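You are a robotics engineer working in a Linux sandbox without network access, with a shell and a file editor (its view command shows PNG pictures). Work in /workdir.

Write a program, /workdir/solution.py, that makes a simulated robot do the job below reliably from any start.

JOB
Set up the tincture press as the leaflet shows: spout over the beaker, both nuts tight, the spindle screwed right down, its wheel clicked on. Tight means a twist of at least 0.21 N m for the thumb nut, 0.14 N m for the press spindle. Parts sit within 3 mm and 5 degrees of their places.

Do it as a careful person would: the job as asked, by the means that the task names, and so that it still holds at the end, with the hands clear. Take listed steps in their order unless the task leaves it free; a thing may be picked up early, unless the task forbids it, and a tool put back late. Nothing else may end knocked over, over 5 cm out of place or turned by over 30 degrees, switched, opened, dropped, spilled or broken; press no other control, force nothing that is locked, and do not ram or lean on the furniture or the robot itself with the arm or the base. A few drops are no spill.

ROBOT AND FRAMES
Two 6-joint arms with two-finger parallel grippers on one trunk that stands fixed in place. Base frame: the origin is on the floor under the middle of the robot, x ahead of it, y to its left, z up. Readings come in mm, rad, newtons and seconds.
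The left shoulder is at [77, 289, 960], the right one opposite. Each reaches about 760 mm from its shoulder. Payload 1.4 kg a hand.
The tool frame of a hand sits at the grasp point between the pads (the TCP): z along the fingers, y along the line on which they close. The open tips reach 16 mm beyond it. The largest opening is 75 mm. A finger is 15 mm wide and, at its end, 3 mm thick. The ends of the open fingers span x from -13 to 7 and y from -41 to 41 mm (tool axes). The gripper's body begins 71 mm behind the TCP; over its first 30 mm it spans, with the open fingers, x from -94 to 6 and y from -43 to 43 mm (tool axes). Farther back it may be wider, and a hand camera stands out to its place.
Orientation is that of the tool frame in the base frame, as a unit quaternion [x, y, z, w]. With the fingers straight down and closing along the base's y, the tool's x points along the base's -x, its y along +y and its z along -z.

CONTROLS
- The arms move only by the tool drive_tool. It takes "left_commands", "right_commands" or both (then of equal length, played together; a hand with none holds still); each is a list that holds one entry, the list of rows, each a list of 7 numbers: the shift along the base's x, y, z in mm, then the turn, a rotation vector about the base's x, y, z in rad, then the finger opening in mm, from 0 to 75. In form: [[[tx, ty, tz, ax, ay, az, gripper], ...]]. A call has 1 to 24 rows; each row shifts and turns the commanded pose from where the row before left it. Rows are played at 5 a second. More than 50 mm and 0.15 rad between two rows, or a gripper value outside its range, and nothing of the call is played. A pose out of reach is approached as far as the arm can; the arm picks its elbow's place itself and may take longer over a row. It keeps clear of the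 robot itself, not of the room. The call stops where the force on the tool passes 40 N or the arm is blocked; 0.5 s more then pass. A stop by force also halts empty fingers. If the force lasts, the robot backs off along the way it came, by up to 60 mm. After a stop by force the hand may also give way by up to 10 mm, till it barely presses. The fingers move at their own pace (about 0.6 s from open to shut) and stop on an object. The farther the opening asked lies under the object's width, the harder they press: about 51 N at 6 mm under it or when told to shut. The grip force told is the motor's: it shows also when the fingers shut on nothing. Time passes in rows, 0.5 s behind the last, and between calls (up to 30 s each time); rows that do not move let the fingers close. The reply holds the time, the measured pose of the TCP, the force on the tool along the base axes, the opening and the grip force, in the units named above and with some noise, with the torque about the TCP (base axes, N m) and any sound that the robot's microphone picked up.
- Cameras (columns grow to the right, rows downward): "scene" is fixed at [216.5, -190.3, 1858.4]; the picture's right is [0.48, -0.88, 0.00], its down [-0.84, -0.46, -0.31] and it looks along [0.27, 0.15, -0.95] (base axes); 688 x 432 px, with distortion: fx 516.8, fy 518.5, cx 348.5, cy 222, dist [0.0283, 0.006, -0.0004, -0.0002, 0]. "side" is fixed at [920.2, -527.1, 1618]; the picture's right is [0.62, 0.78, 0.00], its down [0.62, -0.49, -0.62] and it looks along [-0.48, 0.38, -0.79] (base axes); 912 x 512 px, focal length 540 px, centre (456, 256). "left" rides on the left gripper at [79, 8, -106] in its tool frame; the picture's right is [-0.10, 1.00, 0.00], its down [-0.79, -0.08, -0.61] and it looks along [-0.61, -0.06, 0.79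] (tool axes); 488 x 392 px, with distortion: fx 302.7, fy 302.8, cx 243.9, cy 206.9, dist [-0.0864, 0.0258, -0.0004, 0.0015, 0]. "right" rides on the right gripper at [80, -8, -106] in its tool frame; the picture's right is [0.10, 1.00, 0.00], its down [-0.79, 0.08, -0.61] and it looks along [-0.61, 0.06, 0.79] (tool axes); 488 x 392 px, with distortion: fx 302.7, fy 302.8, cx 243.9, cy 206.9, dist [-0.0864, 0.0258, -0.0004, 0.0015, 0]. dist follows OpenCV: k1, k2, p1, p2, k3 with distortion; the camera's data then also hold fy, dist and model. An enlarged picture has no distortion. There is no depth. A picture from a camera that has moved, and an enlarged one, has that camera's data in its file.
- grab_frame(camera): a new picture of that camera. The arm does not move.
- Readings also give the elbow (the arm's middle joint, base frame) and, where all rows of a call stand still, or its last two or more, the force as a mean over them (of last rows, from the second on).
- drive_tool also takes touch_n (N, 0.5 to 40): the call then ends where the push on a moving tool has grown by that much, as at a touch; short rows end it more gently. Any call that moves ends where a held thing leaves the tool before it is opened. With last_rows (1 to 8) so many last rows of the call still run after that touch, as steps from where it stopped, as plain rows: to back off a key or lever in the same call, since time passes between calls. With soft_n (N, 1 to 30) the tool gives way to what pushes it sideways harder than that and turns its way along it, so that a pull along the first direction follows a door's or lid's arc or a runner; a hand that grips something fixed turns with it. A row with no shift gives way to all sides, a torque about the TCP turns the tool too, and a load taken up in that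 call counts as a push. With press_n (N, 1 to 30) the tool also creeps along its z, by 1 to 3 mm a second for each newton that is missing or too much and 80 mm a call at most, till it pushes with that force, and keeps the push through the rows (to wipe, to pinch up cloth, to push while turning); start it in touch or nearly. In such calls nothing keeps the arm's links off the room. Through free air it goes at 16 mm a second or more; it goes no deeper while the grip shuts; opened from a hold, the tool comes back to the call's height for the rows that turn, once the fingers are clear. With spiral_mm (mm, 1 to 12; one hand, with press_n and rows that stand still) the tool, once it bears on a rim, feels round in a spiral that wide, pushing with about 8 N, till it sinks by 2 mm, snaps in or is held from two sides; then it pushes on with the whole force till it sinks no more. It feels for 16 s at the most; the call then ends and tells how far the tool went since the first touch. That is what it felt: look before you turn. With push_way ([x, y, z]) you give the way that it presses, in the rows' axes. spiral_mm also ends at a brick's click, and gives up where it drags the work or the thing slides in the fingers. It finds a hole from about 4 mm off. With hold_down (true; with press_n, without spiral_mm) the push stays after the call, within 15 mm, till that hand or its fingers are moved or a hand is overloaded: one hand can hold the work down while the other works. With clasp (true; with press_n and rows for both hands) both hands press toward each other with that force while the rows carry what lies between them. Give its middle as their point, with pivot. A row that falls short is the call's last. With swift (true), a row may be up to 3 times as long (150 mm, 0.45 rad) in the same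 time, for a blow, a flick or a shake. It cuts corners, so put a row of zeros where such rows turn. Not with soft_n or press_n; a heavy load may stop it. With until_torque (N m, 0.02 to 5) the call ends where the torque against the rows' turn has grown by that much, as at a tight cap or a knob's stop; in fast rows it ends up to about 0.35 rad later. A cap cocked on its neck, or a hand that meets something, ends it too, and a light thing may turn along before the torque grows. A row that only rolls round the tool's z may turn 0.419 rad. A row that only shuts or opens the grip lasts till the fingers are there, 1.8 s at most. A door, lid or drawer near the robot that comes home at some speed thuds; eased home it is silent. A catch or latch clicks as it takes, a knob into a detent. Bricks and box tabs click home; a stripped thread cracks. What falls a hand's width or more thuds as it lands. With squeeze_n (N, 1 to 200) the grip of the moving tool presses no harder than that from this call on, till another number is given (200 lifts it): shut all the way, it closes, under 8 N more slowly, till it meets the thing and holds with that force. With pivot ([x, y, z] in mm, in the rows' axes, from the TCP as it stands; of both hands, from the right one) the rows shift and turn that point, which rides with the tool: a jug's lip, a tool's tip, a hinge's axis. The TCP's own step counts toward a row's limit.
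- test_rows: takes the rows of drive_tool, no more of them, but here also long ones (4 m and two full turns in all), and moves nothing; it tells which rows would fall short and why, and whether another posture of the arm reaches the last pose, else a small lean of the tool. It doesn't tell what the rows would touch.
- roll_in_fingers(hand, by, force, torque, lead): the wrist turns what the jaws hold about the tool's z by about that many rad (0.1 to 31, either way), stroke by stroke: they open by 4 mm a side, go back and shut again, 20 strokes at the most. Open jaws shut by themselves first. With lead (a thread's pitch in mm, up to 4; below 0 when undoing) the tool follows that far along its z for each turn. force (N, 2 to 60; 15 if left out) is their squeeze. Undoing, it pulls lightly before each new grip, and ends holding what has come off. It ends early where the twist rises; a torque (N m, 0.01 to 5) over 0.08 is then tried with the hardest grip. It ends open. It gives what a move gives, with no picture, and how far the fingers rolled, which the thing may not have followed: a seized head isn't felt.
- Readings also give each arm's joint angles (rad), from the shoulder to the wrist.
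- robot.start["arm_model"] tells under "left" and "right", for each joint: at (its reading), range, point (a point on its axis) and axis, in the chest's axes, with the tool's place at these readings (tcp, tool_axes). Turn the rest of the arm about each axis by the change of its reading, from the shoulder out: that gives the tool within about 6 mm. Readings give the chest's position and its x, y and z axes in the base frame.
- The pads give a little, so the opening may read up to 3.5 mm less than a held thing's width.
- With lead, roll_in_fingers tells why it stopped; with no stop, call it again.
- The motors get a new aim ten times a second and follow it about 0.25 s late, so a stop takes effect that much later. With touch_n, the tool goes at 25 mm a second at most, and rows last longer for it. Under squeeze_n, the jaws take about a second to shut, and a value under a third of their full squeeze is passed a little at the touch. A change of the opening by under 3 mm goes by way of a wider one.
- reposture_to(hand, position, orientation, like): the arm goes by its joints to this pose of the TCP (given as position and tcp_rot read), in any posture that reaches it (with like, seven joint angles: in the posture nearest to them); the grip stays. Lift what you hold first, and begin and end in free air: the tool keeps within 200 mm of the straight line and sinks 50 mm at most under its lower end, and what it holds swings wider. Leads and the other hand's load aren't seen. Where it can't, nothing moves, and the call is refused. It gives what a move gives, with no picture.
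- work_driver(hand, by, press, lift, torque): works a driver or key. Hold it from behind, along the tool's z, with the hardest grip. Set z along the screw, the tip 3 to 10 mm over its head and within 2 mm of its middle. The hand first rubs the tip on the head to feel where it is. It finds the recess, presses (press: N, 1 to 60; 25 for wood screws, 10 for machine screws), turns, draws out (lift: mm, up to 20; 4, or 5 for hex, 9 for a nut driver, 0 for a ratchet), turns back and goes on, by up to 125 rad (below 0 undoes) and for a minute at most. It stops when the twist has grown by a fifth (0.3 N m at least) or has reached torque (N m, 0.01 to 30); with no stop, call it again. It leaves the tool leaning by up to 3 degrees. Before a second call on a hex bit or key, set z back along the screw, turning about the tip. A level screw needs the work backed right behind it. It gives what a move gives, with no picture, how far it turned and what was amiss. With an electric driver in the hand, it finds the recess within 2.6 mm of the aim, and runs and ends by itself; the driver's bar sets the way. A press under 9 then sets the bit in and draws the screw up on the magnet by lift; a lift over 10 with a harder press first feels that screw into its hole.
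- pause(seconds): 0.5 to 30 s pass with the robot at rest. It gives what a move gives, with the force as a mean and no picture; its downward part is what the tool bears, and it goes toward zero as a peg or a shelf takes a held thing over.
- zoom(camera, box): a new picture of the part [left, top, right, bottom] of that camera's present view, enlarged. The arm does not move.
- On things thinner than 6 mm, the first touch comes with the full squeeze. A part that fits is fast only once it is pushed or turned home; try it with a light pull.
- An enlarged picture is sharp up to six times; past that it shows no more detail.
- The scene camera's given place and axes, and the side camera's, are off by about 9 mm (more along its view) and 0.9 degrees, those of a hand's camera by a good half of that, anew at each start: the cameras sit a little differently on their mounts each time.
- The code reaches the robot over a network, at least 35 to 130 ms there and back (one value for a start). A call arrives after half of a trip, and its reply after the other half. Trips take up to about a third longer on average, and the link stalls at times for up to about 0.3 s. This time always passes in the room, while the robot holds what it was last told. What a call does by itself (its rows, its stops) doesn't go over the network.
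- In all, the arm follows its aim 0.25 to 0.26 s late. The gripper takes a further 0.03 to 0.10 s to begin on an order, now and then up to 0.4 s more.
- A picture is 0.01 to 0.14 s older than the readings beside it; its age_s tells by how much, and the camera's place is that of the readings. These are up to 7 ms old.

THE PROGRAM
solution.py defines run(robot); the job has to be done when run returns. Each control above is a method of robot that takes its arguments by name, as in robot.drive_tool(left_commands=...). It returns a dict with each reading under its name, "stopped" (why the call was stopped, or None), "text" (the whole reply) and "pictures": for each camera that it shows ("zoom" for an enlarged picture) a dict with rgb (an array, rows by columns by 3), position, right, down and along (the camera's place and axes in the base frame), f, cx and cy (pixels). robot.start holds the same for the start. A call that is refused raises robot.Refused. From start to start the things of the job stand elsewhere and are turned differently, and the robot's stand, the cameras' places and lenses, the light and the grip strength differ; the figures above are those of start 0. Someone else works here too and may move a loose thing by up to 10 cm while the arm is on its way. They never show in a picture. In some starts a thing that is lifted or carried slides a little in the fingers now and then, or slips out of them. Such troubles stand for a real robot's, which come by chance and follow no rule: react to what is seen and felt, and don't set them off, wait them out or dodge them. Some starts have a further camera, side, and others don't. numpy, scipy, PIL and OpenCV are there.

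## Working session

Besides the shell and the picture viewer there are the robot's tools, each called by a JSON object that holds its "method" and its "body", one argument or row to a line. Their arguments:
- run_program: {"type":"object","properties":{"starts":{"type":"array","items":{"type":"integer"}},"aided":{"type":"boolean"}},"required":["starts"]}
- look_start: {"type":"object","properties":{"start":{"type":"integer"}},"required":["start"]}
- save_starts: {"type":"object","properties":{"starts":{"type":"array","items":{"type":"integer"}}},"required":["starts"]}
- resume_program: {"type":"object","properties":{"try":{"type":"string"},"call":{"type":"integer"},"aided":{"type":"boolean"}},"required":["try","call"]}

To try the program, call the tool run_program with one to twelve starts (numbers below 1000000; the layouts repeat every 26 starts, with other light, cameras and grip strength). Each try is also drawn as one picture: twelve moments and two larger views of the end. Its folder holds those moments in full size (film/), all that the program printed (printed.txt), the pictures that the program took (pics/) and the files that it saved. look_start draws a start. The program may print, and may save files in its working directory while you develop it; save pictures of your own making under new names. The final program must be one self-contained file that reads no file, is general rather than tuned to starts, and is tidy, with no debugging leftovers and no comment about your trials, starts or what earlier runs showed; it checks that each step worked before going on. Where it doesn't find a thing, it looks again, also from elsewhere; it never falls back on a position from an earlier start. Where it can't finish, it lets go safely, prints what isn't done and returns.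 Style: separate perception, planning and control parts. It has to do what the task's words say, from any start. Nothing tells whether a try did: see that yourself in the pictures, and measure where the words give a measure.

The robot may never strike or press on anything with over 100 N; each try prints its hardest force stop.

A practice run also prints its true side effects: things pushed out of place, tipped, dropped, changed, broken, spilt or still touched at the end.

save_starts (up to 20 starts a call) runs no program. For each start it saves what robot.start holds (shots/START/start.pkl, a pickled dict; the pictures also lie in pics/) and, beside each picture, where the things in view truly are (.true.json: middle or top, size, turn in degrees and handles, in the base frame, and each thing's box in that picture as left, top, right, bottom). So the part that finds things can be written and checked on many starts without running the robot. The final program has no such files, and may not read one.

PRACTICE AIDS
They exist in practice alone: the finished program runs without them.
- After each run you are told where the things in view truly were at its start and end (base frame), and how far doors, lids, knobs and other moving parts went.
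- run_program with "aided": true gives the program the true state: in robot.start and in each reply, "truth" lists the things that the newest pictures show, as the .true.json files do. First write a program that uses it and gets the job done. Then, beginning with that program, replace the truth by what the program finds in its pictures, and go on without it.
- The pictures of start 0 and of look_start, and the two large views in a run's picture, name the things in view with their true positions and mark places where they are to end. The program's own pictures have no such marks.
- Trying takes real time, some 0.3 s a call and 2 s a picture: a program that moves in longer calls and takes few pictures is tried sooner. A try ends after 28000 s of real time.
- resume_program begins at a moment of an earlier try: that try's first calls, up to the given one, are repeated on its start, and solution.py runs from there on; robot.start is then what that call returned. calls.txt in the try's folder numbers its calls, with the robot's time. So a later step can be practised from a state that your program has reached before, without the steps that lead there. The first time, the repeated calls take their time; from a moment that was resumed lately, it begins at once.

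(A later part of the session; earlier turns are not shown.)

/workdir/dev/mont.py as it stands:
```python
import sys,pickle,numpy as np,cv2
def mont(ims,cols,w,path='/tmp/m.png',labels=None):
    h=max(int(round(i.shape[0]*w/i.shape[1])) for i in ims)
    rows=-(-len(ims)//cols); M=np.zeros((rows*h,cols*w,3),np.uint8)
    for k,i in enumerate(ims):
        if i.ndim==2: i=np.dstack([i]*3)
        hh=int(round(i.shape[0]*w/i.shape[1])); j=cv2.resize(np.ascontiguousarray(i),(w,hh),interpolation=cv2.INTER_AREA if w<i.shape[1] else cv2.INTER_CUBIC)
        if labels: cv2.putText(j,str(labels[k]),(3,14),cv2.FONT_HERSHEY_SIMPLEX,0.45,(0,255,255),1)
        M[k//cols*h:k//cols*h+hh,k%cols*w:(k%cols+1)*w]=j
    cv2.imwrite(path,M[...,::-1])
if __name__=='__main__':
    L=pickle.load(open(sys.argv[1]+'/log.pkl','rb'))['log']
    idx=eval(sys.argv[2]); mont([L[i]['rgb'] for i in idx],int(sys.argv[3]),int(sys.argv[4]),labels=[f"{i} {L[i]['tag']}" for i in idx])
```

```bash
cd /workdir; cat src/70_job.py; cat dev/build.py dev/dbg.py dev/hcommon.py dev/h5.py dev/sv.py dev/tsv.py dev/lg.sh
```

```text
# ======================================================================================
# Control: the skills and the job
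# ======================================================================================

SQUEEZE = {'beaker': 25, 'strainer': 18, 'pan': 45, 'basket': 25, 'pouch': 20, 'ram': 30, 'sleeve': 30, 'bar': 50,
           'nut': 45, 'spindle': 45, 'wheel': 40}
MM = np.array([1e3, 1e3, 1e3, 1, 1, 1]) #DBG


class Job:
    def __init__(self, robot):
        self.rig = Rig(robot)
        self.arms = self.rig.arms
        self.things, self.press, self.base = [], [], None
        self.sightings, self.stands = [], []
        self.load = self.grip = None

    def state(self): #DBG
        return dict(things=[(t.kind, t.pose) for t in self.things], press=[self.things.index(t) for t in self.press], sightings=self.sightings, stands=self.stands, #DBG
                    arms={s: (a.model.error, a.model.mount, a.slack, a.aim, a.opening) for s, a in self.arms.items()}, #DBG
                    load=self.load and (self.load.kind, self.load.pose), grip=self.grip and (self.grip.tools, self.grip.width, self.grip.cost)) #DBG

    @property
    def models(self):
        return {side: arm.model for side, arm in self.arms.items()}

    def obstacles(self, *left_out):
        return [thing for thing in self.things if thing not in left_out] + [TRUNK]

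    # ---- getting about

    def travel(self, arm, goal, opening=None, margin=22.0):
        """Takes the arm, with what it holds, round all things to the joint angles goal."""
        things = self.obstacles()
        arm.opening = arm.opening if opening is None else opening
        width = arm.width if self.load else max(arm.opening, arm.width)
        path = plan_path(arm.model, arm.q, goal, lambda q: arm_clearance(arm.model, q, things, width, self.load), margin)
        arm.follow(path, 32.0 if self.load else 45.0)

    def park(self, arm):
        """Swings the arm aside, out of the other's way and out of the scene camera's view."""
        goal = np.array([-2.2, -0.2, 1.65, 1.4, np.pi / 2, 0.0])
        if abs(arm.q - goal).max() > 0.2:
            self.travel(arm, goal)

    def use(self, side):
        for arm in self.arms.values():
            if arm.side != side:
                self.park(arm)
        return self.arms[side]

    # ---- calibration

    def calibrate_mount(self, arm):
        """Measures where the hand's camera sits, from pictures of the fingers."""
        pictures, openings = [], []
        for opening in (30, 75):
            arm.set_fingers(opening)
            picture = arm.picture(place(arm.tool), 45)
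            picture.pose, picture.mount = arm.model.mount, None
            pictures.append(picture)
            openings.append(arm.width)
        mount, score = measure_mount(pictures, openings)
        D.p('mount', arm.side, score, as_vector(inverse(arm.model.mount) @ mount) * MM) #DBG
        if score > 0.45:
            arm.model.mount = mount
        return score > 0.45

    def sight_base(self, arm, reach):
        """Measures the base with the hand's camera and calibrates anew; tells whether the base was found."""
        picture = arm.picture(place(self.base.pose @ SIGHT_POINT), 110 + reach)
        hiders = [thing for thing in self.things if thing not in self.press]
        found = moved(self.press, slide_search(picture, self.press, reach, hiders)[0])
        move, score = fit([picture], found, found[0].pose @ SIGHT_POINT, [0.1] * 3 + [20] * 3, hiders,
                          (8, 6, 6, 4, 4, 2.5, 1.5, 1.2))
        D.p('sight', arm.side, score, as_vector(inverse(self.base.pose) @ move @ found[0].pose) * MM, D.pic('sight', picture, moved(found, move), hiders)) #DBG
        if score < 0.3:
            return False
        seen = inverse(picture.pose) @ move @ found[0].pose
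        self.sightings.append((arm.side, len(self.stands) - 1, arm.read, arm.torques, arm.slack, seen))
        models, stands = calibrate(self.models, self.sightings, self.stands)
        for side, model in models.items():
            self.arms[side].model = model
        self.shift_press(on_table(*stands[-1]) @ inverse(self.base.pose))
        return True

    def shift_press(self, move):
        for thing in self.press:
            thing.pose = move @ thing.pose

    def calibrate_arm(self, side):
        arm, seen = self.use(side), 0
        self.calibrate_mount(arm)
        views = plan_base_views(arm.model, self.base.pose, self.obstacles(), 7)
        while views:
            view = views.pop(int(sweep(np.array(views), arm.q).argmin()))
            self.travel(arm, view, margin=40)
            seen += self.sight_base(arm, (70, 40, 25)[min(seen, 2)])
        D.p('cal', side, np.round(arm.model.error * np.r_[[1e3] * 18, MM, MM, 1, 1, 1], 1).tolist(), place(self.base.pose), np.degrees(heading(self.base.pose))) #DBG
        if seen < 4:
            raise Setback(f'the {side} camera does not find the base')

    # ---- taking

    def inspect(self, arm, part):
        """Measures a loose part from close by; tells whether it is there."""
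        picture = arm.picture(part.middle, part.shape.radius + 22)
        hiders = [thing for thing in self.things if thing is not part and thing.kind != 'board']
        pose, score = locate(picture, part, hiders)
        D.p('inspect', part.kind, score, 'shift', place(pose) - place(part.pose), 'at', place(pose), 'lean', np.degrees(lean(pose)), D.pic(part.kind, picture, [Thing(part.kind, pose)], hiders)) #DBG
        if score < 0.25:
            return False
        part.pose = pose
        return True

    def take(self, side, part, pick):
        arm, things = self.use(side), self.obstacles(part)
        D.p('take', part.kind, side, 'cost', pick.cost, 'tilt', np.degrees(np.pi - lean(pick.tool)), 'open', pick.opening, 'back', pick.back) #DBG
        for _ in range(3):
            self.travel(arm, arm.model.joints(shift(*pick.back) @ part.pose @ pick.tool), pick.opening)
            if not self.inspect(arm, part):
                raise Setback(f'the {part.kind} is not where it was')
            pick = best_pick(arm.model, part, pick.grip, things, arm.tool)
            if pick is None:
                raise Setback(f'the {part.kind} cannot be taken as planned')
            tool = part.pose @ pick.tool
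            if norm(arm.error(shift(*pick.back) @ tool, (0, 0, 0)) * [100, 100, 100, 1, 1, 1]) < 25:
                break
        arm.opening = pick.opening
        arm.follow(arm.model.joints(np.array([shift(*pick.back * share) @ tool for share in (0.9, 0.6, 0.3, 0)])), 14.0)
        self.load = Thing(part.kind, inverse(arm.tool) @ part.pose)
        self.check_load(arm, self.load_picture(arm))
        part.pose = arm.tool @ self.load.pose
        tool = part.pose @ pick.tool
        arm.settle(tool, (0, 0, 10), np.array([20, 20, 20, 0.8, 0.8, 0.8]), 1.0)
        held = inverse(arm.tool) @ part.pose
        self.load.pose, self.grip = shift(y=-place(held @ pick.tool)[1]) @ held, pick.grip
        arm.set_fingers(0, squeeze_n=SQUEEZE[part.kind])
        D.p('width', arm.width, pick.grip.width) #DBG
        self.things.remove(part)
        arm.move(shift(*pick.back * 0.7) @ arm.tool)
        self.check_load(arm, self.load_picture(arm))
        return arm

    def load_picture(self, arm):
        return arm.picture(place(arm.tool @ self.load.pose, self.load.shape.middle), max(self.load.shape.radius + 12, 42))

    def check_load(self, arm, picture, loose=False):
        """Measures how the held part lies in the fingers."""
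        pose, score = locate_held(picture, Thing(self.load.kind, arm.tool @ self.load.pose), arm.tool, self.press[1:], loose)
        D.p('load', score, as_vector(shift(z=-8) @ inverse(arm.tool) @ pose @ inverse(self.load.pose) @ shift(z=8)) * MM, 'w', arm.width, D.pic('load', picture, [Thing(self.load.kind, pose)])) #DBG
        self.load.pose = inverse(arm.tool) @ pose
        return score

    # ---- putting

    def let_go(self, arm, pose):
        """Opens the fingers and draws the hand back from the part, which now has this pose."""
        arm.relax()
        arm.set_fingers(self.grip.width + RELEASE_SPARE)
        part, self.load = Thing(self.load.kind, pose), None
        self.things.append(part)
        for back in (35 * UP, -40 * arm.tool[:3, 2], 22 * UP):
            goal = shift(*back) @ arm.tool
            if arm.model.room(arm.model.joints(goal[None]))[0] > 0.02:
                arm.move(goal)
                break
        return part

    def set_down(self, arm, pose):
        grip = inverse(self.load.pose)
        cost, pose = best_put(arm.model, self.load.kind, grip, self.grip.width, pose, 18, self.obstacles(), False)
        if cost == np.inf:
            raise Setback(f'the {self.load.kind} cannot be put down as it is held')
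        self.travel(arm, arm.model.joints(shift(z=18) @ pose @ grip))
        self.check_load(arm, self.load_picture(arm))
        arm.move(shift(z=-3) @ pose @ inverse(self.load.pose), 6.0)
        D.p('down', place(arm.tool @ self.load.pose) - place(pose)) #DBG
        return self.let_go(arm, pose)

    def sight_press(self, arm, pictures, pose, hiders):
        """Where a pose on the press lies for this arm, going by its pictures (the last one a wide one)."""
        move = slide_search(pictures[-1], self.press, 12, hiders, level=False)[0]
        more, score = fit(pictures, moved(self.press, move), pose, [0.008] * 3 + [2.5] * 3, hiders)
        D.p('press', score, 'drift', as_vector(inverse(pose) @ more @ move @ pose) * MM, [D.pic('press', p, moved(self.press, more @ move) + hiders) for p in pictures]) #DBG
        if score < 0.28:
            raise Setback('the press is not as expected')
        return more @ move @ pose

    def sight_seat(self, arm, pose, loose=False):
        """Measures the load and the press in the same pictures; returns the pose on the press as this arm has it."""
        held = Thing(self.load.kind, arm.tool @ self.load.pose)
        close = arm.picture(held.middle - 8 * UP, max(held.shape.radius + 20, 45))
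        self.check_load(arm, close, loose)
        held.pose = arm.tool @ self.load.pose
        return self.sight_press(arm, [close, arm.picture(held.middle, 500)], pose, [held])

    def offset(self, arm, seat):
        """Turn and shift of the load from its seat."""
        return as_vector(inverse(seat) @ arm.tool @ self.load.pose)

    def enter(self, arm, step, seat, aside):
        """Lines the load up just over where it engages, aside mm off along the view, and lowers it."""
        foot, view = place(self.load.pose), (arm.tool @ arm.model.mount)[:3, 2] * [1, 1, 0]
        goal = shift(*(step.entry * UP + aside * view / (norm(view) + 0.05))) @ seat @ inverse(self.load.pose)
        q = arm.model.joints(goal)
        high = abs(place(goal, foot)[2] - SHOULDER_HEIGHT) < 110
        hover = arm.model.tool(q - arm.shoulder_step(q, foot, 4)) if high else shift(z=4) @ goal
        arm.move(hover, 6.0)
        arm.settle(hover, foot, np.array([25, 25, 80 if step.kind in ('bar', 'pan') else 5, 1, 1, 0.4]), 0.6)
        D.p('hover', self.offset(arm, seat) * MM) #DBG
        if high:
            arm.sink(foot, self.offset(arm, seat)[5] - step.entry + 6)
        else:
            arm.move(shift(z=-6) @ goal, 6.0)
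        D.p('entered', self.offset(arm, seat) * MM) #DBG

    def lower(self, arm, seat, height, wiggles):
        """Brings the load down to a height over its seat, wiggling it where it catches; tells whether it got there."""
        for attempt in range(wiggles + 1):
            arm.move(shift(z=max(height - 3, self.offset(arm, seat)[5] - 100)) @ seat @ inverse(self.load.pose), 7.0)
            reached = self.offset(arm, seat)[5]
            D.p('lowered', self.offset(arm, seat) * MM, arm.force) #DBG
            if reached < height + 2.2:
                return True
            if attempt < wiggles:
                goal = shift(z=max(reached - 7, height - 4)) @ seat @ inverse(self.load.pose)
                arm.wiggle(goal, place(seat), 2.0 + attempt, 0.015 * (not self.load.shape.symmetric))
                D.p('wiggled', self.offset(arm, seat) * MM) #DBG
        return False

    def insert(self, arm, step, pose):
        """Puts the load into its seat, or onto its thread; returns the seat as this arm has it."""
        seat = self.sight_seat(arm, pose)
        for attempt, aside in enumerate((0, 0, 0.9, -0.9, 1.8, -1.8)):
            self.enter(arm, step, seat, aside)
            height = step.entry - 2 if step.torque else step.release
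            if not step.torque and (self.offset(arm, seat)[5] < step.entry - 2 or attempt):
                if self.offset(arm, seat)[5] < step.entry - 2 or self.lower(arm, seat, max(step.entry - 5, 0), 1):
                    self.lower(arm, seat, height, 3)
            seat = self.sight_seat(arm, pose, loose=True)
            off = self.offset(arm, seat)
            D.p('inserted', off * MM) #DBG
            if sits(step, off - [0, 0, 0, 0, 0, height]):
                return seat
            arm.move(shift(z=step.entry + HOVER - off[5]) @ arm.tool, 8.0)
            seat = self.sight_seat(arm, pose, loose=True)
        raise Setback(f'the {step.kind} does not go in')

    def screw(self, arm, step, seat, stroke):
        """Turns the part down in strokes till it is tight; returns its height over the supposed seat."""
        angles = np.linspace(0, stroke, 1 + int(np.ceil(stroke / 0.143)))
        hold, height = inverse(self.load.pose), self.offset(arm, seat)[5]
        yaw = spin('z', heading(hold @ inverse(self.grip.tools[0])))
        for _ in range(60):
            tools = seat @ shift(z=height - 1 - PITCH * angles[1:] / (2 * np.pi)) @ spin('z', -angles[1:]) @ hold
            free = arm.run(arm.model.joints(tools), until_torque=0.22)
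            D.p('stroke', free, as_vector(inverse(tools[-1]) @ arm.tool) * MM, arm.force, 'Mz %.3f' % arm.moment[2], 'lag6 %.1f' % ((arm.aim - arm.read)[5] * 1e3), arm.width) #DBG
            if not free:
                D.creep(self, arm, seat, step) #DBG
                return height
            arm.set_fingers(self.grip.width + 16)
            hold, height = yaw @ self.grip.tools[0], height - PITCH * stroke / (2 * np.pi)
            back = np.linspace(stroke, 0, 1 + int(np.ceil(stroke / 0.4)))
            tools = seat @ shift(z=height) @ spin('z', -np.r_[back, 0]) @ hold
            arm.run(arm.model.joints(tools), swift=True)
            self.load.pose = inverse(arm.tool) @ seat @ shift(z=height)
            self.check_load(arm, self.load_picture(arm))
            off = self.offset(arm, seat)
            D.p('  seen', off * MM, 'height', height, 'TRUE', true_of(self, step.kind, place(seat))) #DBG
            seat, height = seat @ shift(*off[3:5] / 3), (height + off[5]) / 2
            arm.settle(seat @ shift(z=height) @ hold, (0, 0, 10), np.array([15, 15, 2, 0.7, 0.7, 0.7]), 1.2, 2)
            arm.set_fingers(0, squeeze_n=30)
        raise Setback(f'the {step.kind} does not get tight')

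    def fetch(self, part, step):
        """Takes the part in a grip that can do the step, setting it down elsewhere first if need be."""
        for _ in range(3):
            things = self.obstacles(part)
            finishers = finishing_grips(self.models, step, self.base.pose, things)
            direct = cheapest_pick(self.models, part, finishers, things)
            if direct:
                return self.take(direct[1], part, direct[2])
            detour = plan_regrasp(self.models, part, finishers, things)
            if not detour:
                break
            D.p('regrasp at', place(detour[3])) #DBG
            part = self.set_down(self.take(detour[1], part, detour[2]), detour[3])
        raise Setback(f'no way to take the {part.kind}')

    def do(self, step):
        part = next(thing for thing in self.things if thing.kind == step.kind and thing not in self.press)
        arm = self.fetch(part, step)
        hold = inverse(self.load.pose)
        cost, pose, stroke = put_at(arm.model, step, self.base.pose, hold, self.grip.width, self.obstacles(), False)
        D.p('bring', cost, stroke) #DBG
        if cost == np.inf:
            raise Setback(f'the {step.kind} cannot be put on as it is held')
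        self.travel(arm, arm.model.joints(shift(z=step.entry + HOVER) @ pose @ hold))
        if step.kind == 'wheel': D.wheel(self, arm, step, pose) #DBG
        seat = self.insert(arm, step, pose)
        if step.torque:
            pose = shift(z=self.screw(arm, step, seat, stroke)) @ pose
        self.press.append(self.let_go(arm, pose))


PITCH = 1.5


def sits(step, off):
    """Whether a part with this turn and shift from its place is in it."""
    turn = norm(off[:2]) if SHAPES[step.kind].symmetric else norm(off[:3])
    slack = 2.0 if step.kind == 'pouch' else 1.0
    return turn < 0.07 * slack and norm(off[3:5]) < 2.3 * slack and off[5] < 2.0 * slack


import sys,glob,re
final='--final' in sys.argv
src=''.join(open(f).read() for f in sorted(glob.glob('/workdir/src/*.py')))
if final:
    src=''.join(l for l in src.splitlines(True) if '#DBG' not in l).rstrip('\n')+'\n'
else:
    src+='\n'+open('/workdir/dev/dbg.py').read()
    for a in sys.argv[1:]: src+='\n'+(open(a).read() if a.endswith('.py') else a+'\n')
open('/workdir/solution.py','w').write(src); compile(src,'solution.py','exec'); print(len(src.splitlines()),'lines')
import pickle, time, sys, os
class Dbg:
    def __init__(s): s.n=0; s.k=0; s.t0=time.time(); s.rec=[]; s.tr=[]; s.f=open('log.txt','w'); s.t=0; s.tc={}
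    def call(s,name,args,reply):
        s.n+=1; s.args=args; s.t=reply.get('t',s.t); s.last=reply; s.tc[name]=s.tc.get(name,0)+1
        if 'truth' in reply and reply['truth']: s.truth=reply['truth']
        if reply.get('stopped'): s.p('STOP',name,reply['stopped'])
    def p(s,*a):
        a=[np.round(x,1) if isinstance(x,np.ndarray) else ('%.2f'%x if isinstance(x,float) else x) for x in a]
        print('[%d t%.0f r%.0f]'%(s.n,s.t,time.time()-s.t0),*a,file=s.f,flush=True)
    def track(s,arm): s.tr.append((s.n,arm.side,arm.aim.copy(),arm.read.copy(),arm.force,arm.moment))
    def pic(s,tag,picture,things,hiders=(),**extra):
        s.k+=1
        d=dict(tag=tag,n=s.n,jpg=cv2.imencode('.png',picture.rgb)[1],focal=picture.focal,centre=picture.centre+.5,pose=picture.pose,mount=picture.mount,opening=picture.opening,
               things=[(t.kind,t.pose.copy()) for t in things],hiders=[(t.kind,t.pose.copy()) for t in hiders],truth=getattr(s,'truth',None),**extra)
        with open('pics.pkl','ab') as f: pickle.dump(d,f)
        return '#%d'%(s.k-1)
    def save(s,job,tag):
        st=job.state(); pickle.dump(st,open('ck_%d.pkl'%s.n,'wb')); s.p('CHECKPOINT',tag,s.n); pickle.dump(s.tr,open('track.pkl','wb'))
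np.set_printoptions(suppress=True,linewidth=200)
D=Dbg() if 'NODBG' not in globals() else None
import json,glob,traceback
KIND={'press base':'base','porcelain beaker':'beaker','little strainer':'strainer','drip pan':'pan','punched basket':'basket','herb pouch':'pouch','wooden ram':'ram','spacer sleeve':'sleeve','cross bar':'bar','thumb nut':'nut','press spindle':'spindle','hand wheel':'wheel','tincture press leaflet':'leaflet','basket parts board':'board','screw parts board':'board'}
def from_truth(ts):
    out=[]
    for t in ts:
        k=KIND.get(t['name'])
        if not k: continue
        p=shift(*t['centre'][:2],740 if k in('board','base','leaflet') else t['foot_top_z'][0])@spin('z',np.radians(t['yaw']))
        if k=='pan': p=p@shift(y=12.3)
        if k=='bar': pass
        out.append(Thing(k,p))
    return out
def layout_truth(s):
    T={}
    for f in glob.glob(f'/workdir/shots/{s%26}/pics/*.true.json'):
        for t in json.load(open(f))['things']: T[(t['name'],tuple(t['centre']))]=t
    return list(T.values())
def start_no(): return int(os.getcwd().split('start')[-1].split('_')[0].split('/')[0])
def restore(job,path):
    st=pickle.load(open(path,'rb')); job.things=[Thing(k,p) for k,p in st['things']]; job.press=[job.things[i] for i in st['press']]; job.base=job.press[0]
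    job.sightings,job.stands=st['sightings'],st['stands']
    for s,a in job.arms.items(): e,m,a.slack,a.aim,a.opening=st["arms"][s]; a.model=ArmModel(s,e,m)
    job.load=st['load'] and Thing(*st['load']); job.grip=st['grip'] and Grip(*st['grip']); D.n=int(path.split('ck_')[-1][:-4])
    for k,v in st.get('extra',{}).items(): setattr(job,k,v)
def side_look(job,point,tag,things=()):
    cam='side' if 'side' in job.rig.robot.start['pictures'] else 'scene'; lens=job.rig.robot.start['pictures'][cam]; w=Picture(lens['rgb'],lens['f'],(lens['cx'],lens['cy']),given_camera_pose(lens))
    d=job.rig.zoom(cam,w.pixels(point),6); return D.pic(tag,Picture(d['rgb'],d['f'],(d['cx'],d['cy']),w.pose),things)
def true_of(job,kind,near):
    c=[t for t in D.truth if KIND.get(t['name'])==kind]
    if c: t=min(c,key=lambda t:norm(np.array(t['centre'])-near)); return t['centre'],t['foot_top_z'],'yaw',t['yaw'],'tilt',t['tilt']

def resumed(robot,run,n):
    st=pickle.load(open(f'/workdir/runs/{run}/start.pkl','rb')); robot.start=dict(robot.start); robot.start['pictures']=st
    job=Job(robot); restore(job,f'/workdir/runs/{run}/ck_{n}.pkl'); return job
def keep_start(robot): pickle.dump(robot.start['pictures'],open('start.pkl','wb'))
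def brief(r): return ' | '.join(l for l in r['text'].splitlines() if not l.startswith(('left_','right_','chest','t:','truth','left joints allow','right joints allow')))[:500]
def creep(job,arm,seat,step):
    D.p(brief(D.last)); D.save(job,'stopped'); t0=arm.tool; n=(24 if start_no()>50 else 8) if step.name.startswith('second') else 8
    for k in range(1,n+1):
        arm.run(arm.model.joints(np.array([turned_about(place(seat),-UP*.02*k)@t0]*2)))
        D.p('creep',k*20,'turned %.0f'%(-as_vector(arm.tool@inverse(t0))[2]*1e3),'lag6 %.0f'%((arm.aim-arm.read)[5]*1e3),'Mz %.2f'%arm.moment[2],arm.force,[l for l in D.last['text'].splitlines() if 'sound' in l or 'heard' in l])
        if n==8 and abs(arm.moment[2])>.4: break
    side_look(job,place(seat),'tight'); D.p('TRUE',true_of(job,step.kind,place(seat)))
def wheel(job,arm,step,pose):
    sp=job.press[-1]; pose=shift(z=place(sp.pose)[2]+56.8-place(pose)[2])@pose; D.save(job,'wheel')
    seat=job.sight_seat(arm,pose); side_look(job,place(seat),'wheel'); job.enter(arm,step,seat,0); side_look(job,place(seat),'wheel'); D.p('TRUE',true_of(job,'wheel',place(seat)))
    job.lower(arm,seat,0,1); side_look(job,place(seat),'wheel'); D.p('TRUE',true_of(job,'wheel',place(seat)))
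    for f in (6,12,20,28):
        arm.press(f); D.p('press',f,job.offset(arm,seat)*MM,arm.force,brief(D.last)); side_look(job,place(seat),'wheel'); D.p('TRUE',true_of(job,'wheel',place(seat)),true_of(job,'spindle',place(seat)))
    arm.move(shift(z=14)@arm.tool); D.p('pull',job.offset(arm,seat)*MM,arm.force,brief(D.last)); job.let_go(arm,pose); side_look(job,place(seat),'wheel'); raise Setback('end')
D.creep,D.wheel=creep,wheel
def run(robot):
  try:
    keep_start(robot); job=Job(robot); job.things=from_truth(layout_truth(start_no())); job.base=[t for t in job.things if t.kind=='base'][0]; job.press=[job.base]
    job.things.append(Thing('leaflet',on_table(721,-8,np.radians(-87))))
    job.stands.append((*place(job.base.pose)[:2], heading(job.base.pose))); b0=job.base.pose.copy()
    for s in ('right','left'): job.calibrate_arm(s)
    for t in job.things[:]:
        if t is not job.base: t.pose=job.base.pose@inverse(b0)@t.pose
    for step in STEPS:
        job.do(step); part=job.press[-1]; side_look(job,part.middle,'set '+step.kind); D.p('TRUE',true_of(job,step.kind,part.middle),'want',part.middle); D.save(job,step.kind)
  except Exception: D.p(traceback.format_exc())
  print(D.n,D.t,time.time()-D.t0,D.tc)
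exec(open('/workdir/dev/ld.py').read().split("if __name__")[0]); exec(open('/workdir/dev/hcommon.py').read())
SV=(2,3,4,6,8,9,10,12,13,14)
def mosaic(s):
    L=pickle.load(open(f'/workdir/runs/012_start{s}/log.pkl','rb'))['log']; tiles=[l for l in L if l['tag']=='tile']; truth=[l for l in L if l['tag']=='full'][0]['truth']
    area=np.array([(x,y,740) for x in (-100,1050) for y in (-750,900)],float)
    return top_view(tiles,given_camera_pose(tiles[0]),area),truth
def cached(s):
    rgb,f,c,pose,blank,b,truth,boards=pickle.load(open(f'/tmp/sv{s}.pkl','rb')); pic=Picture(rgb,f,c,pose); pic.blank=blank
    return pic,Thing('base',b),truth,[Thing('board',p) for _,p in boards]
def crop(pic,things,middle,r,k=3):
    u=pic.pixels(middle).astype(int); n=int(r*pic.scale(middle)); lo=np.maximum(u-n,0)
    sub=Picture(np.ascontiguousarray(pic.rgb[lo[1]:u[1]+n,lo[0]:u[0]+n]),pic.focal,pic.centre+.5-lo,pic.pose); return overlay(sub,things,k=k)
def fixed(s): return TH(pickle.load(open(f'/tmp/fx{s}.pkl','rb')))
def pmap(f,l):
    import multiprocessing as mp
    cv2.setNumThreads(1)
    with mp.Pool(2) as p: return p.map(f,l,1)
exec(open('/workdir/dev/sv.py').read())
def one(s):
    pic,base,truth,_=cached(s); th=fixed(s)+[base]; F=workplace(th); t=time.time()
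    off=place(base.pose)-[t for t in truth if t['name']=='press base'][0]['centre']; off[2]=0; txt=f'{s}:'
    f=find_parts(pic,[st.kind for st in STEPS],th,(F,(-560,-240),(560,400)))
    def nm(x):
        t=min(truth,key=lambda t:norm((x.middle-off-t['centre'])[:2])); d=norm((x.middle-off-t['centre'])[:2])
        return ('!'+KIND[t['name']][:4] if KIND[t['name']]!=x.kind else ('/%d:%d'%(np.degrees(lean(x.pose)),t['tilt']) if max(np.degrees(lean(x.pose)),t['tilt'])>3 else '')+('d%d'%d if d>4 else '')) if d<15 else '!-'
    for x in f: txt+=' %s%.2f%s'%(x.kind[:4],x.score,nm(x))
    bad=sorted([(a,b) for a,b in D.rivals if '!' in nm(b)],key=lambda e:-e[0])[:4]
    print(txt,'n=%d'%len(f),'| BAD',*['%s%.2f%s/%d'%(b.kind[:4],a,nm(b),np.degrees(lean(b.pose))) for a,b in bad],'%.0fs'%(time.time()-t),flush=True)
pmap(one,SV if len(sys.argv)<2 else eval(sys.argv[1]))
#!/bin/bash
# compact log: settle lines folded
f=$(ls -d /workdir/runs/$1* | tail -1)/log.txt
awk '{ if ($0 ~ /settle/) { s = s " " $NF } else { if (s!="") print "      settle" s; s=""; print } } END { if (s!="") print "      settle" s }' $f | sed -E 's/ +/ /g; s/\[ /[/g; s/ r[0-9]+\]/]/' | cut -c1-${2:-230}
```

View /workdir/start0/pics/000_side.png

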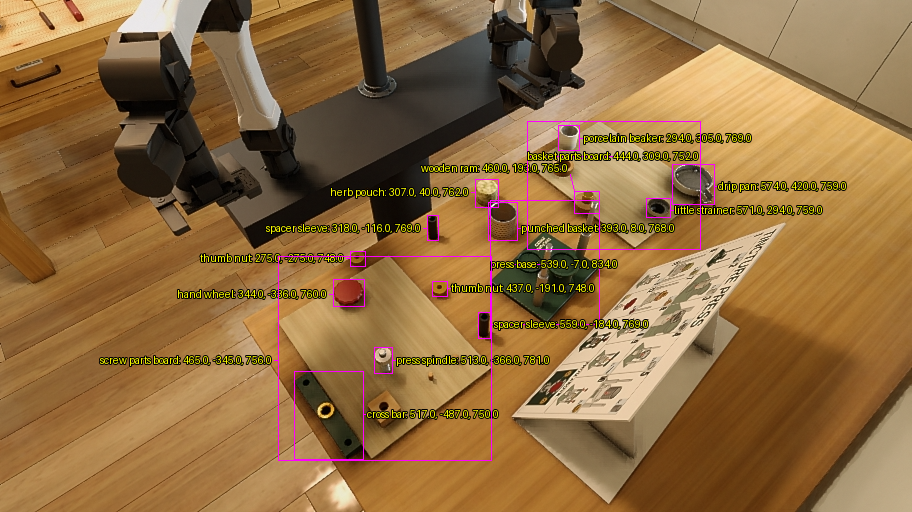

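```bash
cd /workdir; export OMP_NUM_THREADS=1 OPENBLAS_NUM_THREADS=1; cat dev/ld.py; ls runs | tail -20; ls /tmp/sv*.pkl /tmp/fx*.pkl; time python3 dev/tsv.py
```

```text
import glob,pickle,sys,os,time,json
sys.path.insert(0,'/workdir/dev')
NODBG=1
exec(''.join(open(f).read() for f in sorted(glob.glob('/workdir/src/*.py'))))
from mont import mont
np.set_printoptions(suppress=True,linewidth=200,precision=2)
class _N:
    def __getattr__(s,k): return lambda *a,**k:None
D=_N()
def rundir(r):
    return r if os.path.isdir(str(r)) else sorted(glob.glob('/workdir/runs/%s*'%r))[-1]
def pics(r):
    out=[]
    with open(rundir(r)+'/pics.pkl','rb') as f:
        while True:
            try: d=pickle.load(f)
            except EOFError: return out
            out.append(d)
def P(d): return Picture(cv2.imdecode(d['jpg'],1),d['focal'],d['centre'],d['pose'],d['mount'],d['opening'])
def TH(l): return [Thing(k,p) for k,p in l]
def overlay(pic,things,hiders=(),k=2,col=(0,255,255),im=None):
    if im is None: im=cv2.resize(pic.rgb,None,fx=k,fy=k,interpolation=cv2.INTER_CUBIC)
    if things:
        u=np.round((pic.pixels(visible_edges(pic,things,hiders,spacing=4)[0])+.5)*k-.5).astype(int)
        for x,y in u: im[max(y-1,0):y+1,max(x-1,0):x+1]=col
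    return im
def show(r,idx,cols=3,w=488,raw=False):
    L=pics(r); idx=[i for i in idx if i<len(L)]
    mont([overlay(P(L[i]),[] if raw else TH(L[i]['things']),TH(L[i]['hiders'])) for i in idx],cols,w,labels=['%d %s'%(i,L[i]['tag']) for i in idx])
def ck(r,n):
    st=pickle.load(open(rundir(r)+'/ck_%d.pkl'%n,'rb')); things=TH(st['things']); models={s:ArmModel(s,a[0],a[1]) for s,a in st['arms'].items()}
    return st,things,[things[i] for i in st['press']],models
if __name__=='__main__':
    a=sys.argv; show(a[1],eval(a[2]),int(a[3]) if len(a)>3 else 3,int(a[4]) if len(a)>4 else 488,len(a)>5)
012_start6
012_start8
012_start9
013_start1
014_start1
014_start4
015_start1
015_start11
015_start8
016_start1
017_start1
018_start1
019_start1
020_start1
021_start1
022_start27
022_start53
023_start1
023_start53
023_start79
/tmp/fx10.pkl
/tmp/fx12.pkl
/tmp/fx13.pkl
/tmp/fx14.pkl
/tmp/fx2.pkl
/tmp/fx3.pkl
/tmp/fx4.pkl
/tmp/fx6.pkl
/tmp/fx8.pkl
/tmp/fx9.pkl
/tmp/sv10.pkl
/tmp/sv12.pkl
/tmp/sv13.pkl
/tmp/sv14.pkl
/tmp/sv2.pkl
/tmp/sv3.pkl
/tmp/sv4.pkl
/tmp/sv6.pkl
/tmp/sv8.pkl
/tmp/sv9.pkl
3: beak0.89 bar0.77 nut0.73 nut0.72 slee0.70 slee0.69 ram0.67/10:12 bask0.65 pouc0.62 whee0.62 stra0.60/24:25 pan0.59/19:18 spin0.59 n=13 | BAD stra0.49!beak/1 slee0.42!stra/6 spin0.38!beak/1 beak0.38!stra/15 51s
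2: beak0.84 bask0.83 ram0.80 nut0.76 slee0.75 nut0.74 bar0.74 pouc0.68/17:18 stra0.66/21:22 spin0.65 slee0.64 whee0.60 pan0.57 n=13 | BAD stra0.49!beak/1 beak0.48!stra/12 slee0.44!stra/1 slee0.36!bar/0 65s
6: beak0.87 bar0.82 slee0.81 slee0.74 nut0.72 nut0.70 stra0.67 ram0.66 whee0.64 pan0.63 bask0.62 pouc0.56 spin0.56 n=13 | BAD beak0.55!stra/12 stra0.51!beak/1 nut0.38!bar/0 spin0.37!beak/34 51s
4: beak0.87 bar0.81/4:4 nut0.78 slee0.78 slee0.76 nut0.75 stra0.69 ram0.67 bask0.64 spin0.60 pan0.59 whee0.57/28:24 pouc0.56/15:14 n=13 | BAD beak0.52!stra/1 pouc0.50!beak/0 stra0.48!beak/0 spin0.41!stra/1 67s
9: bar0.86d4 slee0.86 beak0.83 bask0.81/10:11 slee0.77d6 ram0.75 pouc0.74d4 nut0.73d4 stra0.73 whee0.68d5 pan0.63 spin0.62d5 n=12 | BAD stra0.50!beak/1 nut0.41!-/85 beak0.40!stra/1 pouc0.39!beak/0 42s
8: beak0.83 bar0.77/4:0 nut0.73 slee0.73 nut0.72 bask0.71 whee0.68 stra0.67 ram0.66 spin0.63 pouc0.63 pan0.54/14:11 n=12 | BAD beak0.67!stra/12 stra0.45!beak/0 nut0.43!stra/12 nut0.43!spin/0 57s
10: beak0.84 bar0.83 slee0.74 slee0.74 nut0.73 pan0.68 ram0.66d4 whee0.65 pouc0.62 spin0.62 stra0.59/24:25 bask0.75!- nut0.46!- n=13 | BAD bask0.75!-/88 slee0.53!-/0 slee0.53!-/0 nut0.46!-/89 64s
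12: beak0.85/17:18 slee0.82 bar0.79 slee0.74 nut0.73 stra0.72 ram0.72 nut0.71 pouc0.69 bask0.65 whee0.58 pan0.57 spin0.54 n=13 | BAD beak0.53!stra/1 nut0.50!stra/0 spin0.41!stra/0 stra0.41!beak/25 64s
13: beak0.87 bask0.86 slee0.83 ram0.82 bar0.75 stra0.68/23:22 nut0.66 spin0.65 pan0.64 whee0.64 pouc0.63 nut0.58 slee0.66/90:90 n=13 | BAD slee0.52!-/89 stra0.48!beak/0 bar0.37!-/9 beak0.36!stra/13 49s
14: beak0.82/14:23 slee0.78 nut0.77 bar0.75/12:12 ram0.72 slee0.72 bask0.71 nut0.69 stra0.67 pouc0.61 whee0.60 spin0.58 pan0.57 n=13 | BAD beak0.52!stra/13 stra0.50!beak/14 spin0.50!-/80 slee0.47!bar/1 65s
real	5m4.009s
user	8m51.432s
sys	0m5.235s
```

```bash
cd /workdir; for r in 019_start1 020_start1 021_start1 022_start27 022_start53; do echo == $r; grep -E "CHECKPOINT|cal " runs/$r/log.txt | cut -c1-60; tail -3 runs/$r/log.txt | cut -c1-200; done; ls runs/022_start53 runs/022_start53/pics | head -30
```

```text
== 019_start1
[152 t262 r277] CHECKPOINT pouch 152
[170 t288 r321] CHECKPOINT ram 170
[191 t322 r364] CHECKPOINT sleeve 191
[215 t354 r404] CHECKPOINT sleeve 215
[238 t383 r459] CHECKPOINT bar 238
[256 t404 r491] CHECKPOINT screw 256
[263 t525 r664] STOP roll_in_fingers the arm has no room for the strokes
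[263 t525 r664] fingers rolled: 0.052 | strokes: 3 | stopped: the arm has no room for the strokes [ -16.1  -21.9 -476.3   12.    13.2  -43.4] [0.6 0.4 1.7 1.  1.5 2.1] 30.00
[264 t525 r666] TRUE ([352.0, -19.0, 935.0], [927.0, 943.0], 'yaw', -131.0, 'tilt', 0)
== 020_start1
[233 t378 r182] CHECKPOINT bar 233
[250 t401 r215] CHECKPOINT screw 250
[251 t427 r241] STOP roll_in_fingers the arm has no room for the strokes
[251 t427 r241] fingers rolled: 0.052 | strokes: 3 | stopped: the arm has no room for the strokes [ -41.7 -160.2 -296.8    4.2    3.4    6.2] [0.5 0.3 1.7 1.  1.1 2.1] 30.10 [-0.  -0.1 -0. ]
[252 t427 r243] TRUE ([352.0, -19.0, 935.0], [927.0, 943.0], 'yaw', -141.0, 'tilt', 0)
== 021_start1
[250 t399 r67] CHECKPOINT screw 250
[368 t703 r638] CHECKPOINT stopped 368
[380 t715 r657] creep 1496.98 14.00 Mz 0.050 right joints allow a turn about the tool's z of: [0.524, -3.665]
[381 t716 r659] creep 1509.98 13.00 Mz 0.020 right joints allow a turn about the tool's z of: [0.524, -3.665]
[382 t717 r660] creep 1523.96 11.02 Mz 0.060 right joints allow a turn about the tool's z of: [0.349, -3.665]
== 022_start27
[21 t48 r58] cal right [0.3, 5.9, -11.7, 51.1, 45.7, -36.5, 
[43 t104 r129] cal left [-2.9, 6.0, -0.9, 19.2, -28.1, 4.8, 
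[67 t143 r197] CHECKPOINT beaker 67
[87 t163 r240] CHECKPOINT strainer 87
[109 t191 r293] CHECKPOINT pan 109
    raise Setback(f'the {part.kind} is not where it was')
<run_path>.Setback: the basket is not where it was

== 022_start53
[22 t48 r60] cal right [0.3, 10.6, -20.1, 52.3, 48.6, -37.1,
[44 t102 r126] cal left [-3.3, 12.5, -9.7, 21.7, -30.0, 5.0,
[69 t140 r192] CHECKPOINT beaker 69
[90 t161 r238] CHECKPOINT strainer 90
[118 t194 r297] CHECKPOINT pan 118
[146 t230 r359] CHECKPOINT basket 146
    raise Setback(f'the {step.kind} does not go in')
<run_path>.Setback: the pouch does not go in

runs/022_start53:
calls.txt
ck_118.pkl
ck_146.pkl
ck_69.pkl
ck_90.pkl
film
film.png
log.txt
pics
pics.pkl
printed.txt
solution.py
start.pkl
track.pkl

runs/022_start53/pics:
000_left.json
000_left.png
000_right.json
000_right.png
000_scene.json
000_scene.png
000_side.json
000_side.png
004_zoom.json
004_zoom.png
006_zoom.json
006_zoom.png
010_zoom.json
```

```bash
cd /workdir; dev/lg.sh 021_start1 200 | tail -60; cat runs/023_start79/log.txt | tail -22 | cut -c1-220
```

```text
[233 t0] take nut right cost 3.34 tilt 0.00 open 47.60 back [0. 0. 45.]
[235 t381] inspect nut 0.55 shift [5.7 0.2 0.5] at [261.2 -221.2 748.5] lean 1.65 #0
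[237 t384] load 0.55 [-1.8 21.2 0.2 0.5 -0. -0.2] w 47.90 #1
 settle 1.10 0.86
[239 t386] width 28.10 29.60
[241 t387] load 0.54 [5.3 -22.5 -0.1 -1.5 0.2 1. ] w 28.10 #2
[241 t387] stroke 3.14
[243 t393] load 0.56 [1.4 -0.5 0. -0. -0. 0.1] w 28.10 #3
[244 t393] seat 0.42 drift [-2. 0.6 0.3 0.5 1.3 0.3] off [-3.6 7.8 1.8 -0.9 -1.8 21.4] #4 #5
 settle 1.96 1.23 0.59
[247 t397] hover [-7.3 -12. -2.9 0.4 0.1 14.1]
[248 t399] sunk [0.3 1.7 -3.5 0.3 1.4 6.5] [0.1 -0.1 1.3]
[249 t399] load 0.58 [-2.4 -36.8 -0.1 -0.2 0. 0.4] w 28.10 #6
[250 t399] seat 0.40 drift [6.4 0.2 -3.5 -0.3 -1. -0.2] off [28.1 -5. 0.3 1.2 4.5 6.6] #7 #8
[250 t399] TRUE ([352.0, -19.0, 935.0], [927.0, 943.0], 'yaw', 66.0, 'tilt', 0)
[250 t399] CHECKPOINT screw 250
[252 t410] stroke 0 True [1.7 -29.6 -3141.3 -0.6 -4.8 5.9] [6.6 4.8 3.8] Mz 0.080 lag6 9.2 28.10 right joints allow a turn about the tool's z of: [0.698, -3.491]
[256 t418] seen 0.43 [-3.2 -12.3 0.4 0.8 -3.4 6.7] top 5.12 TRUE ([352.0, -19.0, 934.0], [926.0, 942.0], 'yaw', -113.0, 'tilt', 0)
[260 t428] stroke 1 True [27.1 -2.3 -2500. 2.4 0.3 16.4] [3.1 2.7 3.3] Mz 0.060 lag6 704.4 28.40 right hand out of reach, approached as far as the arm can: row 1 (row 1: joint 6 at its end (1 is at th
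[265 t439] seen 0.55 [10.3 -19.8 -0.8 2.6 0.4 6.5] top 4.12 TRUE ([352.0, -19.0, 934.0], [926.0, 942.0], 'yaw', -139.0, 'tilt', 0)
[269 t450] stroke 2 True [9.9 9.6 -2507. -3.5 -3.7 13. ] [4.1 1.3 3.1] Mz 0.090 lag6 712.5 29.20 right joints allow a turn about the tool's z of: [0.0, -4.189]
[274 t461] seen 0.54 [26.6 -28.5 -1.9 3. 0.8 5.4] top 3.12 TRUE ([352.0, -19.0, 933.0], [925.0, 941.0], 'yaw', 48.0, 'tilt', 0)
[278 t474] stroke 3 True [8.3 12.4 -2508.9 -1.6 -2. 12.5] [2.8 -0.1 1.9] Mz 0.110 lag6 704.4 28.30 right joints allow a turn about the tool's z of: [0.0, -4.189]
[283 t485] seen 0.54 [25.9 -35. -2.3 3.1 0.9 4.1] top 2.12 TRUE ([352.0, -19.0, 933.0], [925.0, 941.0], 'yaw', -118.0, 'tilt', 0)
[287 t497] stroke 4 True [5.3 14.6 -2502.2 -2.6 -2.8 12.4] [4.6 1.6 3. ] Mz 0.060 lag6 714.4 28.20 right joints allow a turn about the tool's z of: [0.0, -4.189]
[292 t508] seen 0.54 [16.3 -28.2 -1.9 2.7 0.7 3.7] top 1.12 TRUE ([352.0, -19.0, 932.0], [924.0, 940.0], 'yaw', 71.0, 'tilt', 0)
[296 t521] stroke 5 True [8.2 8.3 -2509.5 -2. -2.6 12.4] [4.8 2.9 3.9] Mz 0.110 lag6 704.4 28.80 right joints allow a turn about the tool's z of: [0.0, -4.189]
[301 t532] seen 0.54 [16.4 -26.1 0.9 2.7 0.6 3.3] top 0.12 TRUE ([352.0, -19.0, 931.0], [923.0, 939.0], 'yaw', -82.0, 'tilt', 0)
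[305 t544] stroke 6 True [6.3 14. -2504.6 -2.4 -2.7 10.9] [0.8 -1. 1.5] Mz 0.070 lag6 711.4 28.40 right joints allow a turn about the tool's z of: [0.0, -4.189]
[310 t555] seen 0.51 [24.4 -29.3 0.8 3. 0.6 2.1] top -0.88 TRUE ([352.0, -19.0, 931.0], [923.0, 939.0], 'yaw', 105.0, 'tilt', 0)
[314 t567] stroke 7 True [3.2 13.1 -2507. -2.1 -2.7 10.4] [4.4 0. 2.8] Mz 0.110 lag6 707.5 29.00 right joints allow a turn about the tool's z of: [0.0, -4.189]
[319 t578] seen 0.55 [18.3 -28.7 1.2 2.7 0.8 1.7] top -1.88 TRUE ([352.0, -19.0, 930.0], [922.0, 938.0], 'yaw', -65.0, 'tilt', 0)
[323 t590] stroke 8 True [3.3 17.6 -2510.1 -2.3 -2.6 9.3] [4.7 2. 2.8] Mz 0.100 lag6 705.5 28.40 right joints allow a turn about the tool's z of: [0.0, -4.189]
[328 t601] seen 0.53 [20.4 -24.8 0.3 2.4 -0. 1.1] top -2.88 TRUE ([352.0, -19.0, 929.0], [921.0, 937.0], 'yaw', 129.0, 'tilt', 0)
[332 t612] stroke 9 True [0.7 16.1 -2505.5 -2.9 -3.2 9.9] [0.5 -1.3 2. ] Mz 0.060 lag6 711.5 28.60 right joints allow a turn about the tool's z of: [0.0, -4.189]
[337 t624] seen 0.52 [23.2 -28. 1. 2.8 0.5 0.1] top -3.88 TRUE ([352.0, -19.0, 928.0], [920.0, 936.0], 'yaw', -45.0, 'tilt', 0)
[341 t635] stroke 10 True [-1.2 18.2 -2512.2 -3.2 -3.5 9.5] [4. 1.3 2.9] Mz 0.070 lag6 705.4 28.70 right joints allow a turn about the tool's z of: [0.0, -4.189]
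[346 t646] seen 0.54 [21.3 -20.4 1.9 2.4 0.5 -0.5] top -4.88 TRUE ([352.0, -19.0, 928.0], [920.0, 936.0], 'yaw', 144.0, 'tilt', 0)
[350 t658] stroke 11 True [-4.9 25.9 -2509.8 -2.8 -3.1 7.8] [2.1 -0.2 4.1] Mz 0.040 lag6 707.5 28.20 right joints allow a turn about the tool's z of: [0.0, -4.189]
[355 t669] seen 0.52 [19.7 -23.1 1.8 2.9 0.1 -1.2] top -5.88 TRUE ([352.0, -19.0, 927.0], [919.0, 935.0], 'yaw', -24.0, 'tilt', 0)
[359 t681] stroke 12 True [1.8 24.5 -2506.1 -2.3 -2.8 9.2] [3.7 0.9 2.8] Mz 0.120 lag6 711.4 28.30 right joints allow a turn about the tool's z of: [0.0, -4.189]
[364 t692] seen 0.54 [20.3 -18.2 2.1 2.7 0.4 -1.6] top -6.88 TRUE ([352.0, -19.0, 926.0], [918.0, 934.0], 'yaw', 160.0, 'tilt', 0)
[368 t703] STOP drive_tool stopped in row 4 (right hand): the held thing left the tool; the commanded pose is now the measured one
[368 t703] stroke 13 False [-58.1 -2.9 -1861.7 -7.5 -19.8 9.3] [-7.6 -4.9 -1.7] Mz 0.010 lag6 0.0 2.40 right joints allow a turn about the tool's z of: [0.524, -3.491] | stopped in row 4 (right hand):
[368 t703] CHECKPOINT stopped 368
[369 t704] creep 1370.04 8.94 Mz 0.030 right joints allow a turn about the tool's z of: [0.524, -3.491]
[370 t705] creep 1378.95 12.03 Mz 0.060 right joints allow a turn about the tool's z of: [0.524, -3.491]
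[371 t706] creep 1395.88 7.10 Mz -0.030 right joints allow a turn about the tool's z of: [0.524, -3.665]
[372 t707] creep 1406.87 8.11 Mz 0.030 right joints allow a turn about the tool's z of: [0.524, -3.665]
[373 t708] creep 1420.93 6.05 Mz 0.040 right joints allow a turn about the tool's z of: [0.524, -3.665]
[374 t709] creep 1432.94 6.04 Mz 0.030 right joints allow a turn about the tool's z of: [0.524, -3.665]
[375 t710] creep 1442.90 8.08 Mz 0.040 right joints allow a turn about the tool's z of: [0.524, -3.665]
[376 t711] creep 1456.83 6.15 Mz 0.050 right joints allow a turn about the tool's z of: [0.524, -3.665]
[377 t712] creep 1463.82 11.16 Mz 0.000 right joints allow a turn about the tool's z of: [0.524, -3.665]
[378 t713] creep 1478.02 8.96 Mz 0.020 right joints allow a turn about the tool's z of: [0.524, -3.665]
[379 t714] creep 1492.04 6.94 Mz 0.050 right joints allow a turn about the tool's z of: [0.524, -3.665]
[380 t715] creep 1496.98 14.00 Mz 0.050 right joints allow a turn about the tool's z of: [0.524, -3.665]
[381 t716] creep 1509.98 13.00 Mz 0.020 right joints allow a turn about the tool's z of: [0.524, -3.665]
[382 t717] creep 1523.96 11.02 Mz 0.060 right joints allow a turn about the tool's z of: [0.349, -3.665]
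[16 t34 r41] sight right 0.68 [-6.   3.   2.4 -0.2 -2.4 -0. ] #4
[18 t39 r47] sight right 0.70 [ 0.5  2.5 -1.6 -0.9 -0.2  1. ] #5
[19 t45 r52] Traceback (most recent call last):
  File "solution.py", line 1611, in run
    for s in ('right','left'): job.calibrate_arm(s)
                               ~~~~~~~~~~~~~~~~~^^^
  File "solution.py", line 1311, in calibrate_arm
    self.travel(arm, view, margin=40)
    ~~~~~~~~~~~^^^^^^^^^^^^^^^^^^^^^^
  File "solution.py", line 1252, in travel
    arm.follow(path, 32.0 if self.load else 45.0)
    ~~~~~~~~~~^^^^^^^^^^^^^^^^^^^^^^^^^^^^^^^^^^^
  File "solution.py", line 1088, in follow
    self.run(self.steps(waypoints, pace))
    ~~~~~~~~^^^^^^^^^^^^^^^^^^^^^^^^^^^^^
  File "solution.py", line 1098, in run
    return self.command(aims, **options)
           ~~~~~~~~~~~~^^^^^^^^^^^^^^^^^
  File "solution.py", line 1118, in command
    raise Setback(f'the {self.side} arm was stopped: {trouble}')
<run_path>.Setback: the right arm was stopped: a pose was out of reach
```

```bash
cd /workdir; tail -3 runs/023_start79/calls.txt | cut -c1-400; ls runs/023_start79/; dev/lg.sh 023_start1 200 | grep -v "^ *File\|^ *[~^]" | tail -14; tail -3 runs/023_start1/calls.txt | cut -c1-300; dev/lg.sh 022_start53 200 | grep -A32 "take pouch" | head -50
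```

```text
17 38.8 s drive_tool
18 38.9 s zoom
19 44.6 s drive_tool
calls.txt
film
film.png
log.txt
pics
pics.pkl
printed.txt
solution.py
start.pkl
 settle 1.05 0.50
[73 t148] width 45.00 47
[75 t150] load 0.60 [1.5 -4.5 0.1 -0.5 0. -0.6] w 45.00 #26
[75 t150] bring 5.03 0.00
[76 t152] STOP drive_tool stopped in row 7 (left hand): the held thing left the tool; the commanded pose is now the measured one
[76 t152] Traceback (most recent call last):
 job.do(step); part=job.press[-1]; side_look(job,part.middle,'set '+step.kind); D.p('TRUE',true_of(job,step.kind,part.middle),'want',part.middle); D.save(job,step.kind)
 self.travel(arm, arm.model.joints(shift(z=step.entry + HOVER) @ pose @ hold))
 arm.follow(path, 32.0 if self.load else 45.0)
 self.run(self.steps(waypoints, pace))
 return self.command(aims, **options)
 raise Setback(f'the {self.side} arm was stopped: {trouble}')
<run_path>.Setback: the left arm was stopped: stopped in row 7 (left hand): the held thing left the tool; the commanded pose is now the measured one

74 149.5 s drive_tool
75 149.6 s zoom
76 152.1 s drive_tool
[146 t230] take pouch left cost 4.25 tilt 30.00 open 64 back [0. 0. 45.]
[148 t234] inspect pouch 0.48 shift [1.5 5.2 -2.2] at [659.5 266.2 737.8] lean 17.34 #54
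[150 t237] inspect pouch 0.42 shift [1.5 -0.2 0.7] at [660.9 266. 738.5] lean 16.94 #55
[152 t240] load 0.30 [-2.5 -25. 1.2 0.5 0. 2.1] w 64.20 #56
 settle 3.51 0.99
[154 t243] width 46.50 46
[156 t244] load 0.24 [37.4 -27.2 -20. -0. 0.3 0.7] w 46.50 #57
[156 t244] bring 5.45 0.00
[158 t250] load 0.23 [4.1 -0.4 -2.1 0.1 -0. -0.1] w 46.50 #58
[159 t250] press 0.62 drift [-4.4 1.2 17.2 1.6 0.5 -0.4] ['#59', '#60']
 settle 4.30 2.46 2.42 2.38 0.56
[164 t256] hover [2.3 16. 13.7 -1. -0.8 58.8]
[165 t257] entered [12.6 -7.3 14.1 2.4 0.3 49.9]
[166 t259] lowered [-7.4 14.2 2.8 -3.4 -2.1 30.2] [-0.3 0.4 3.1]
[167 t259] load 0.25 [-5.6 -463.2 1. 8.2 -0.3 4.6] w 46.50 #61
[168 t259] press 0.50 drift [1.9 -8.5 5. 1.1 0.1 -0.5] ['#62', '#63']
[168 t259] inserted [-250.9 421.4 0.4 -14.4 -8.6 28.6]
[170 t262] load 0.28 [3. 458.6 0.6 3.2 1.7 4.2] w 46.50 #64
[171 t262] press 0.56 drift [-2. 2.4 -4.1 -0.5 -1.4 -1.9] ['#65', '#66']
 settle 5.80 3.82 0.64
[174 t267] hover [-1. 15.9 13.1 -0.5 -0.1 59.7]
[175 t268] entered [14.2 -16.9 13.8 3.6 1.6 48. ]
[176 t270] lowered [10.3 -23.6 -1.4 6.5 2.3 23.8] [-0.1 0.3 2.6]
[177 t270] load 0.32 [33.9 -201.9 -12.8 0.2 0.4 -2.9] w 46.50 #67
[178 t270] press 0.45 drift [12.8 -9.8 5.3 0.6 -0.4 -0.8] ['#68', '#69']
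[178 t270] inserted [-72.3 181.8 -22. -3.2 -1.4 24.8]
[180 t273] load 0.32 [21. 164.5 -5.4 6.2 -0.3 2.8] w 46.50 #70
[181 t273] press 0.58 drift [-0.7 3.1 -4.1 -0.6 -1.1 -2.4] ['#71', '#72']
 settle 4.11 3.40 0.65
[184 t277] hover [-5.1 15. -6.1 -1.3 -0.4 60.2]
[185 t279] entered [7.4 -13.1 -5.4 2.6 1.1 49.5]
[186 t280] lowered [11.8 -26.6 0.1 7.1 2.5 24.8] [-0.1 1.1 3.5]
[187 t280] load 0.28 [13. -200.1 -4.4 -4.6 1.1 -4.5] w 46.50 #73
```

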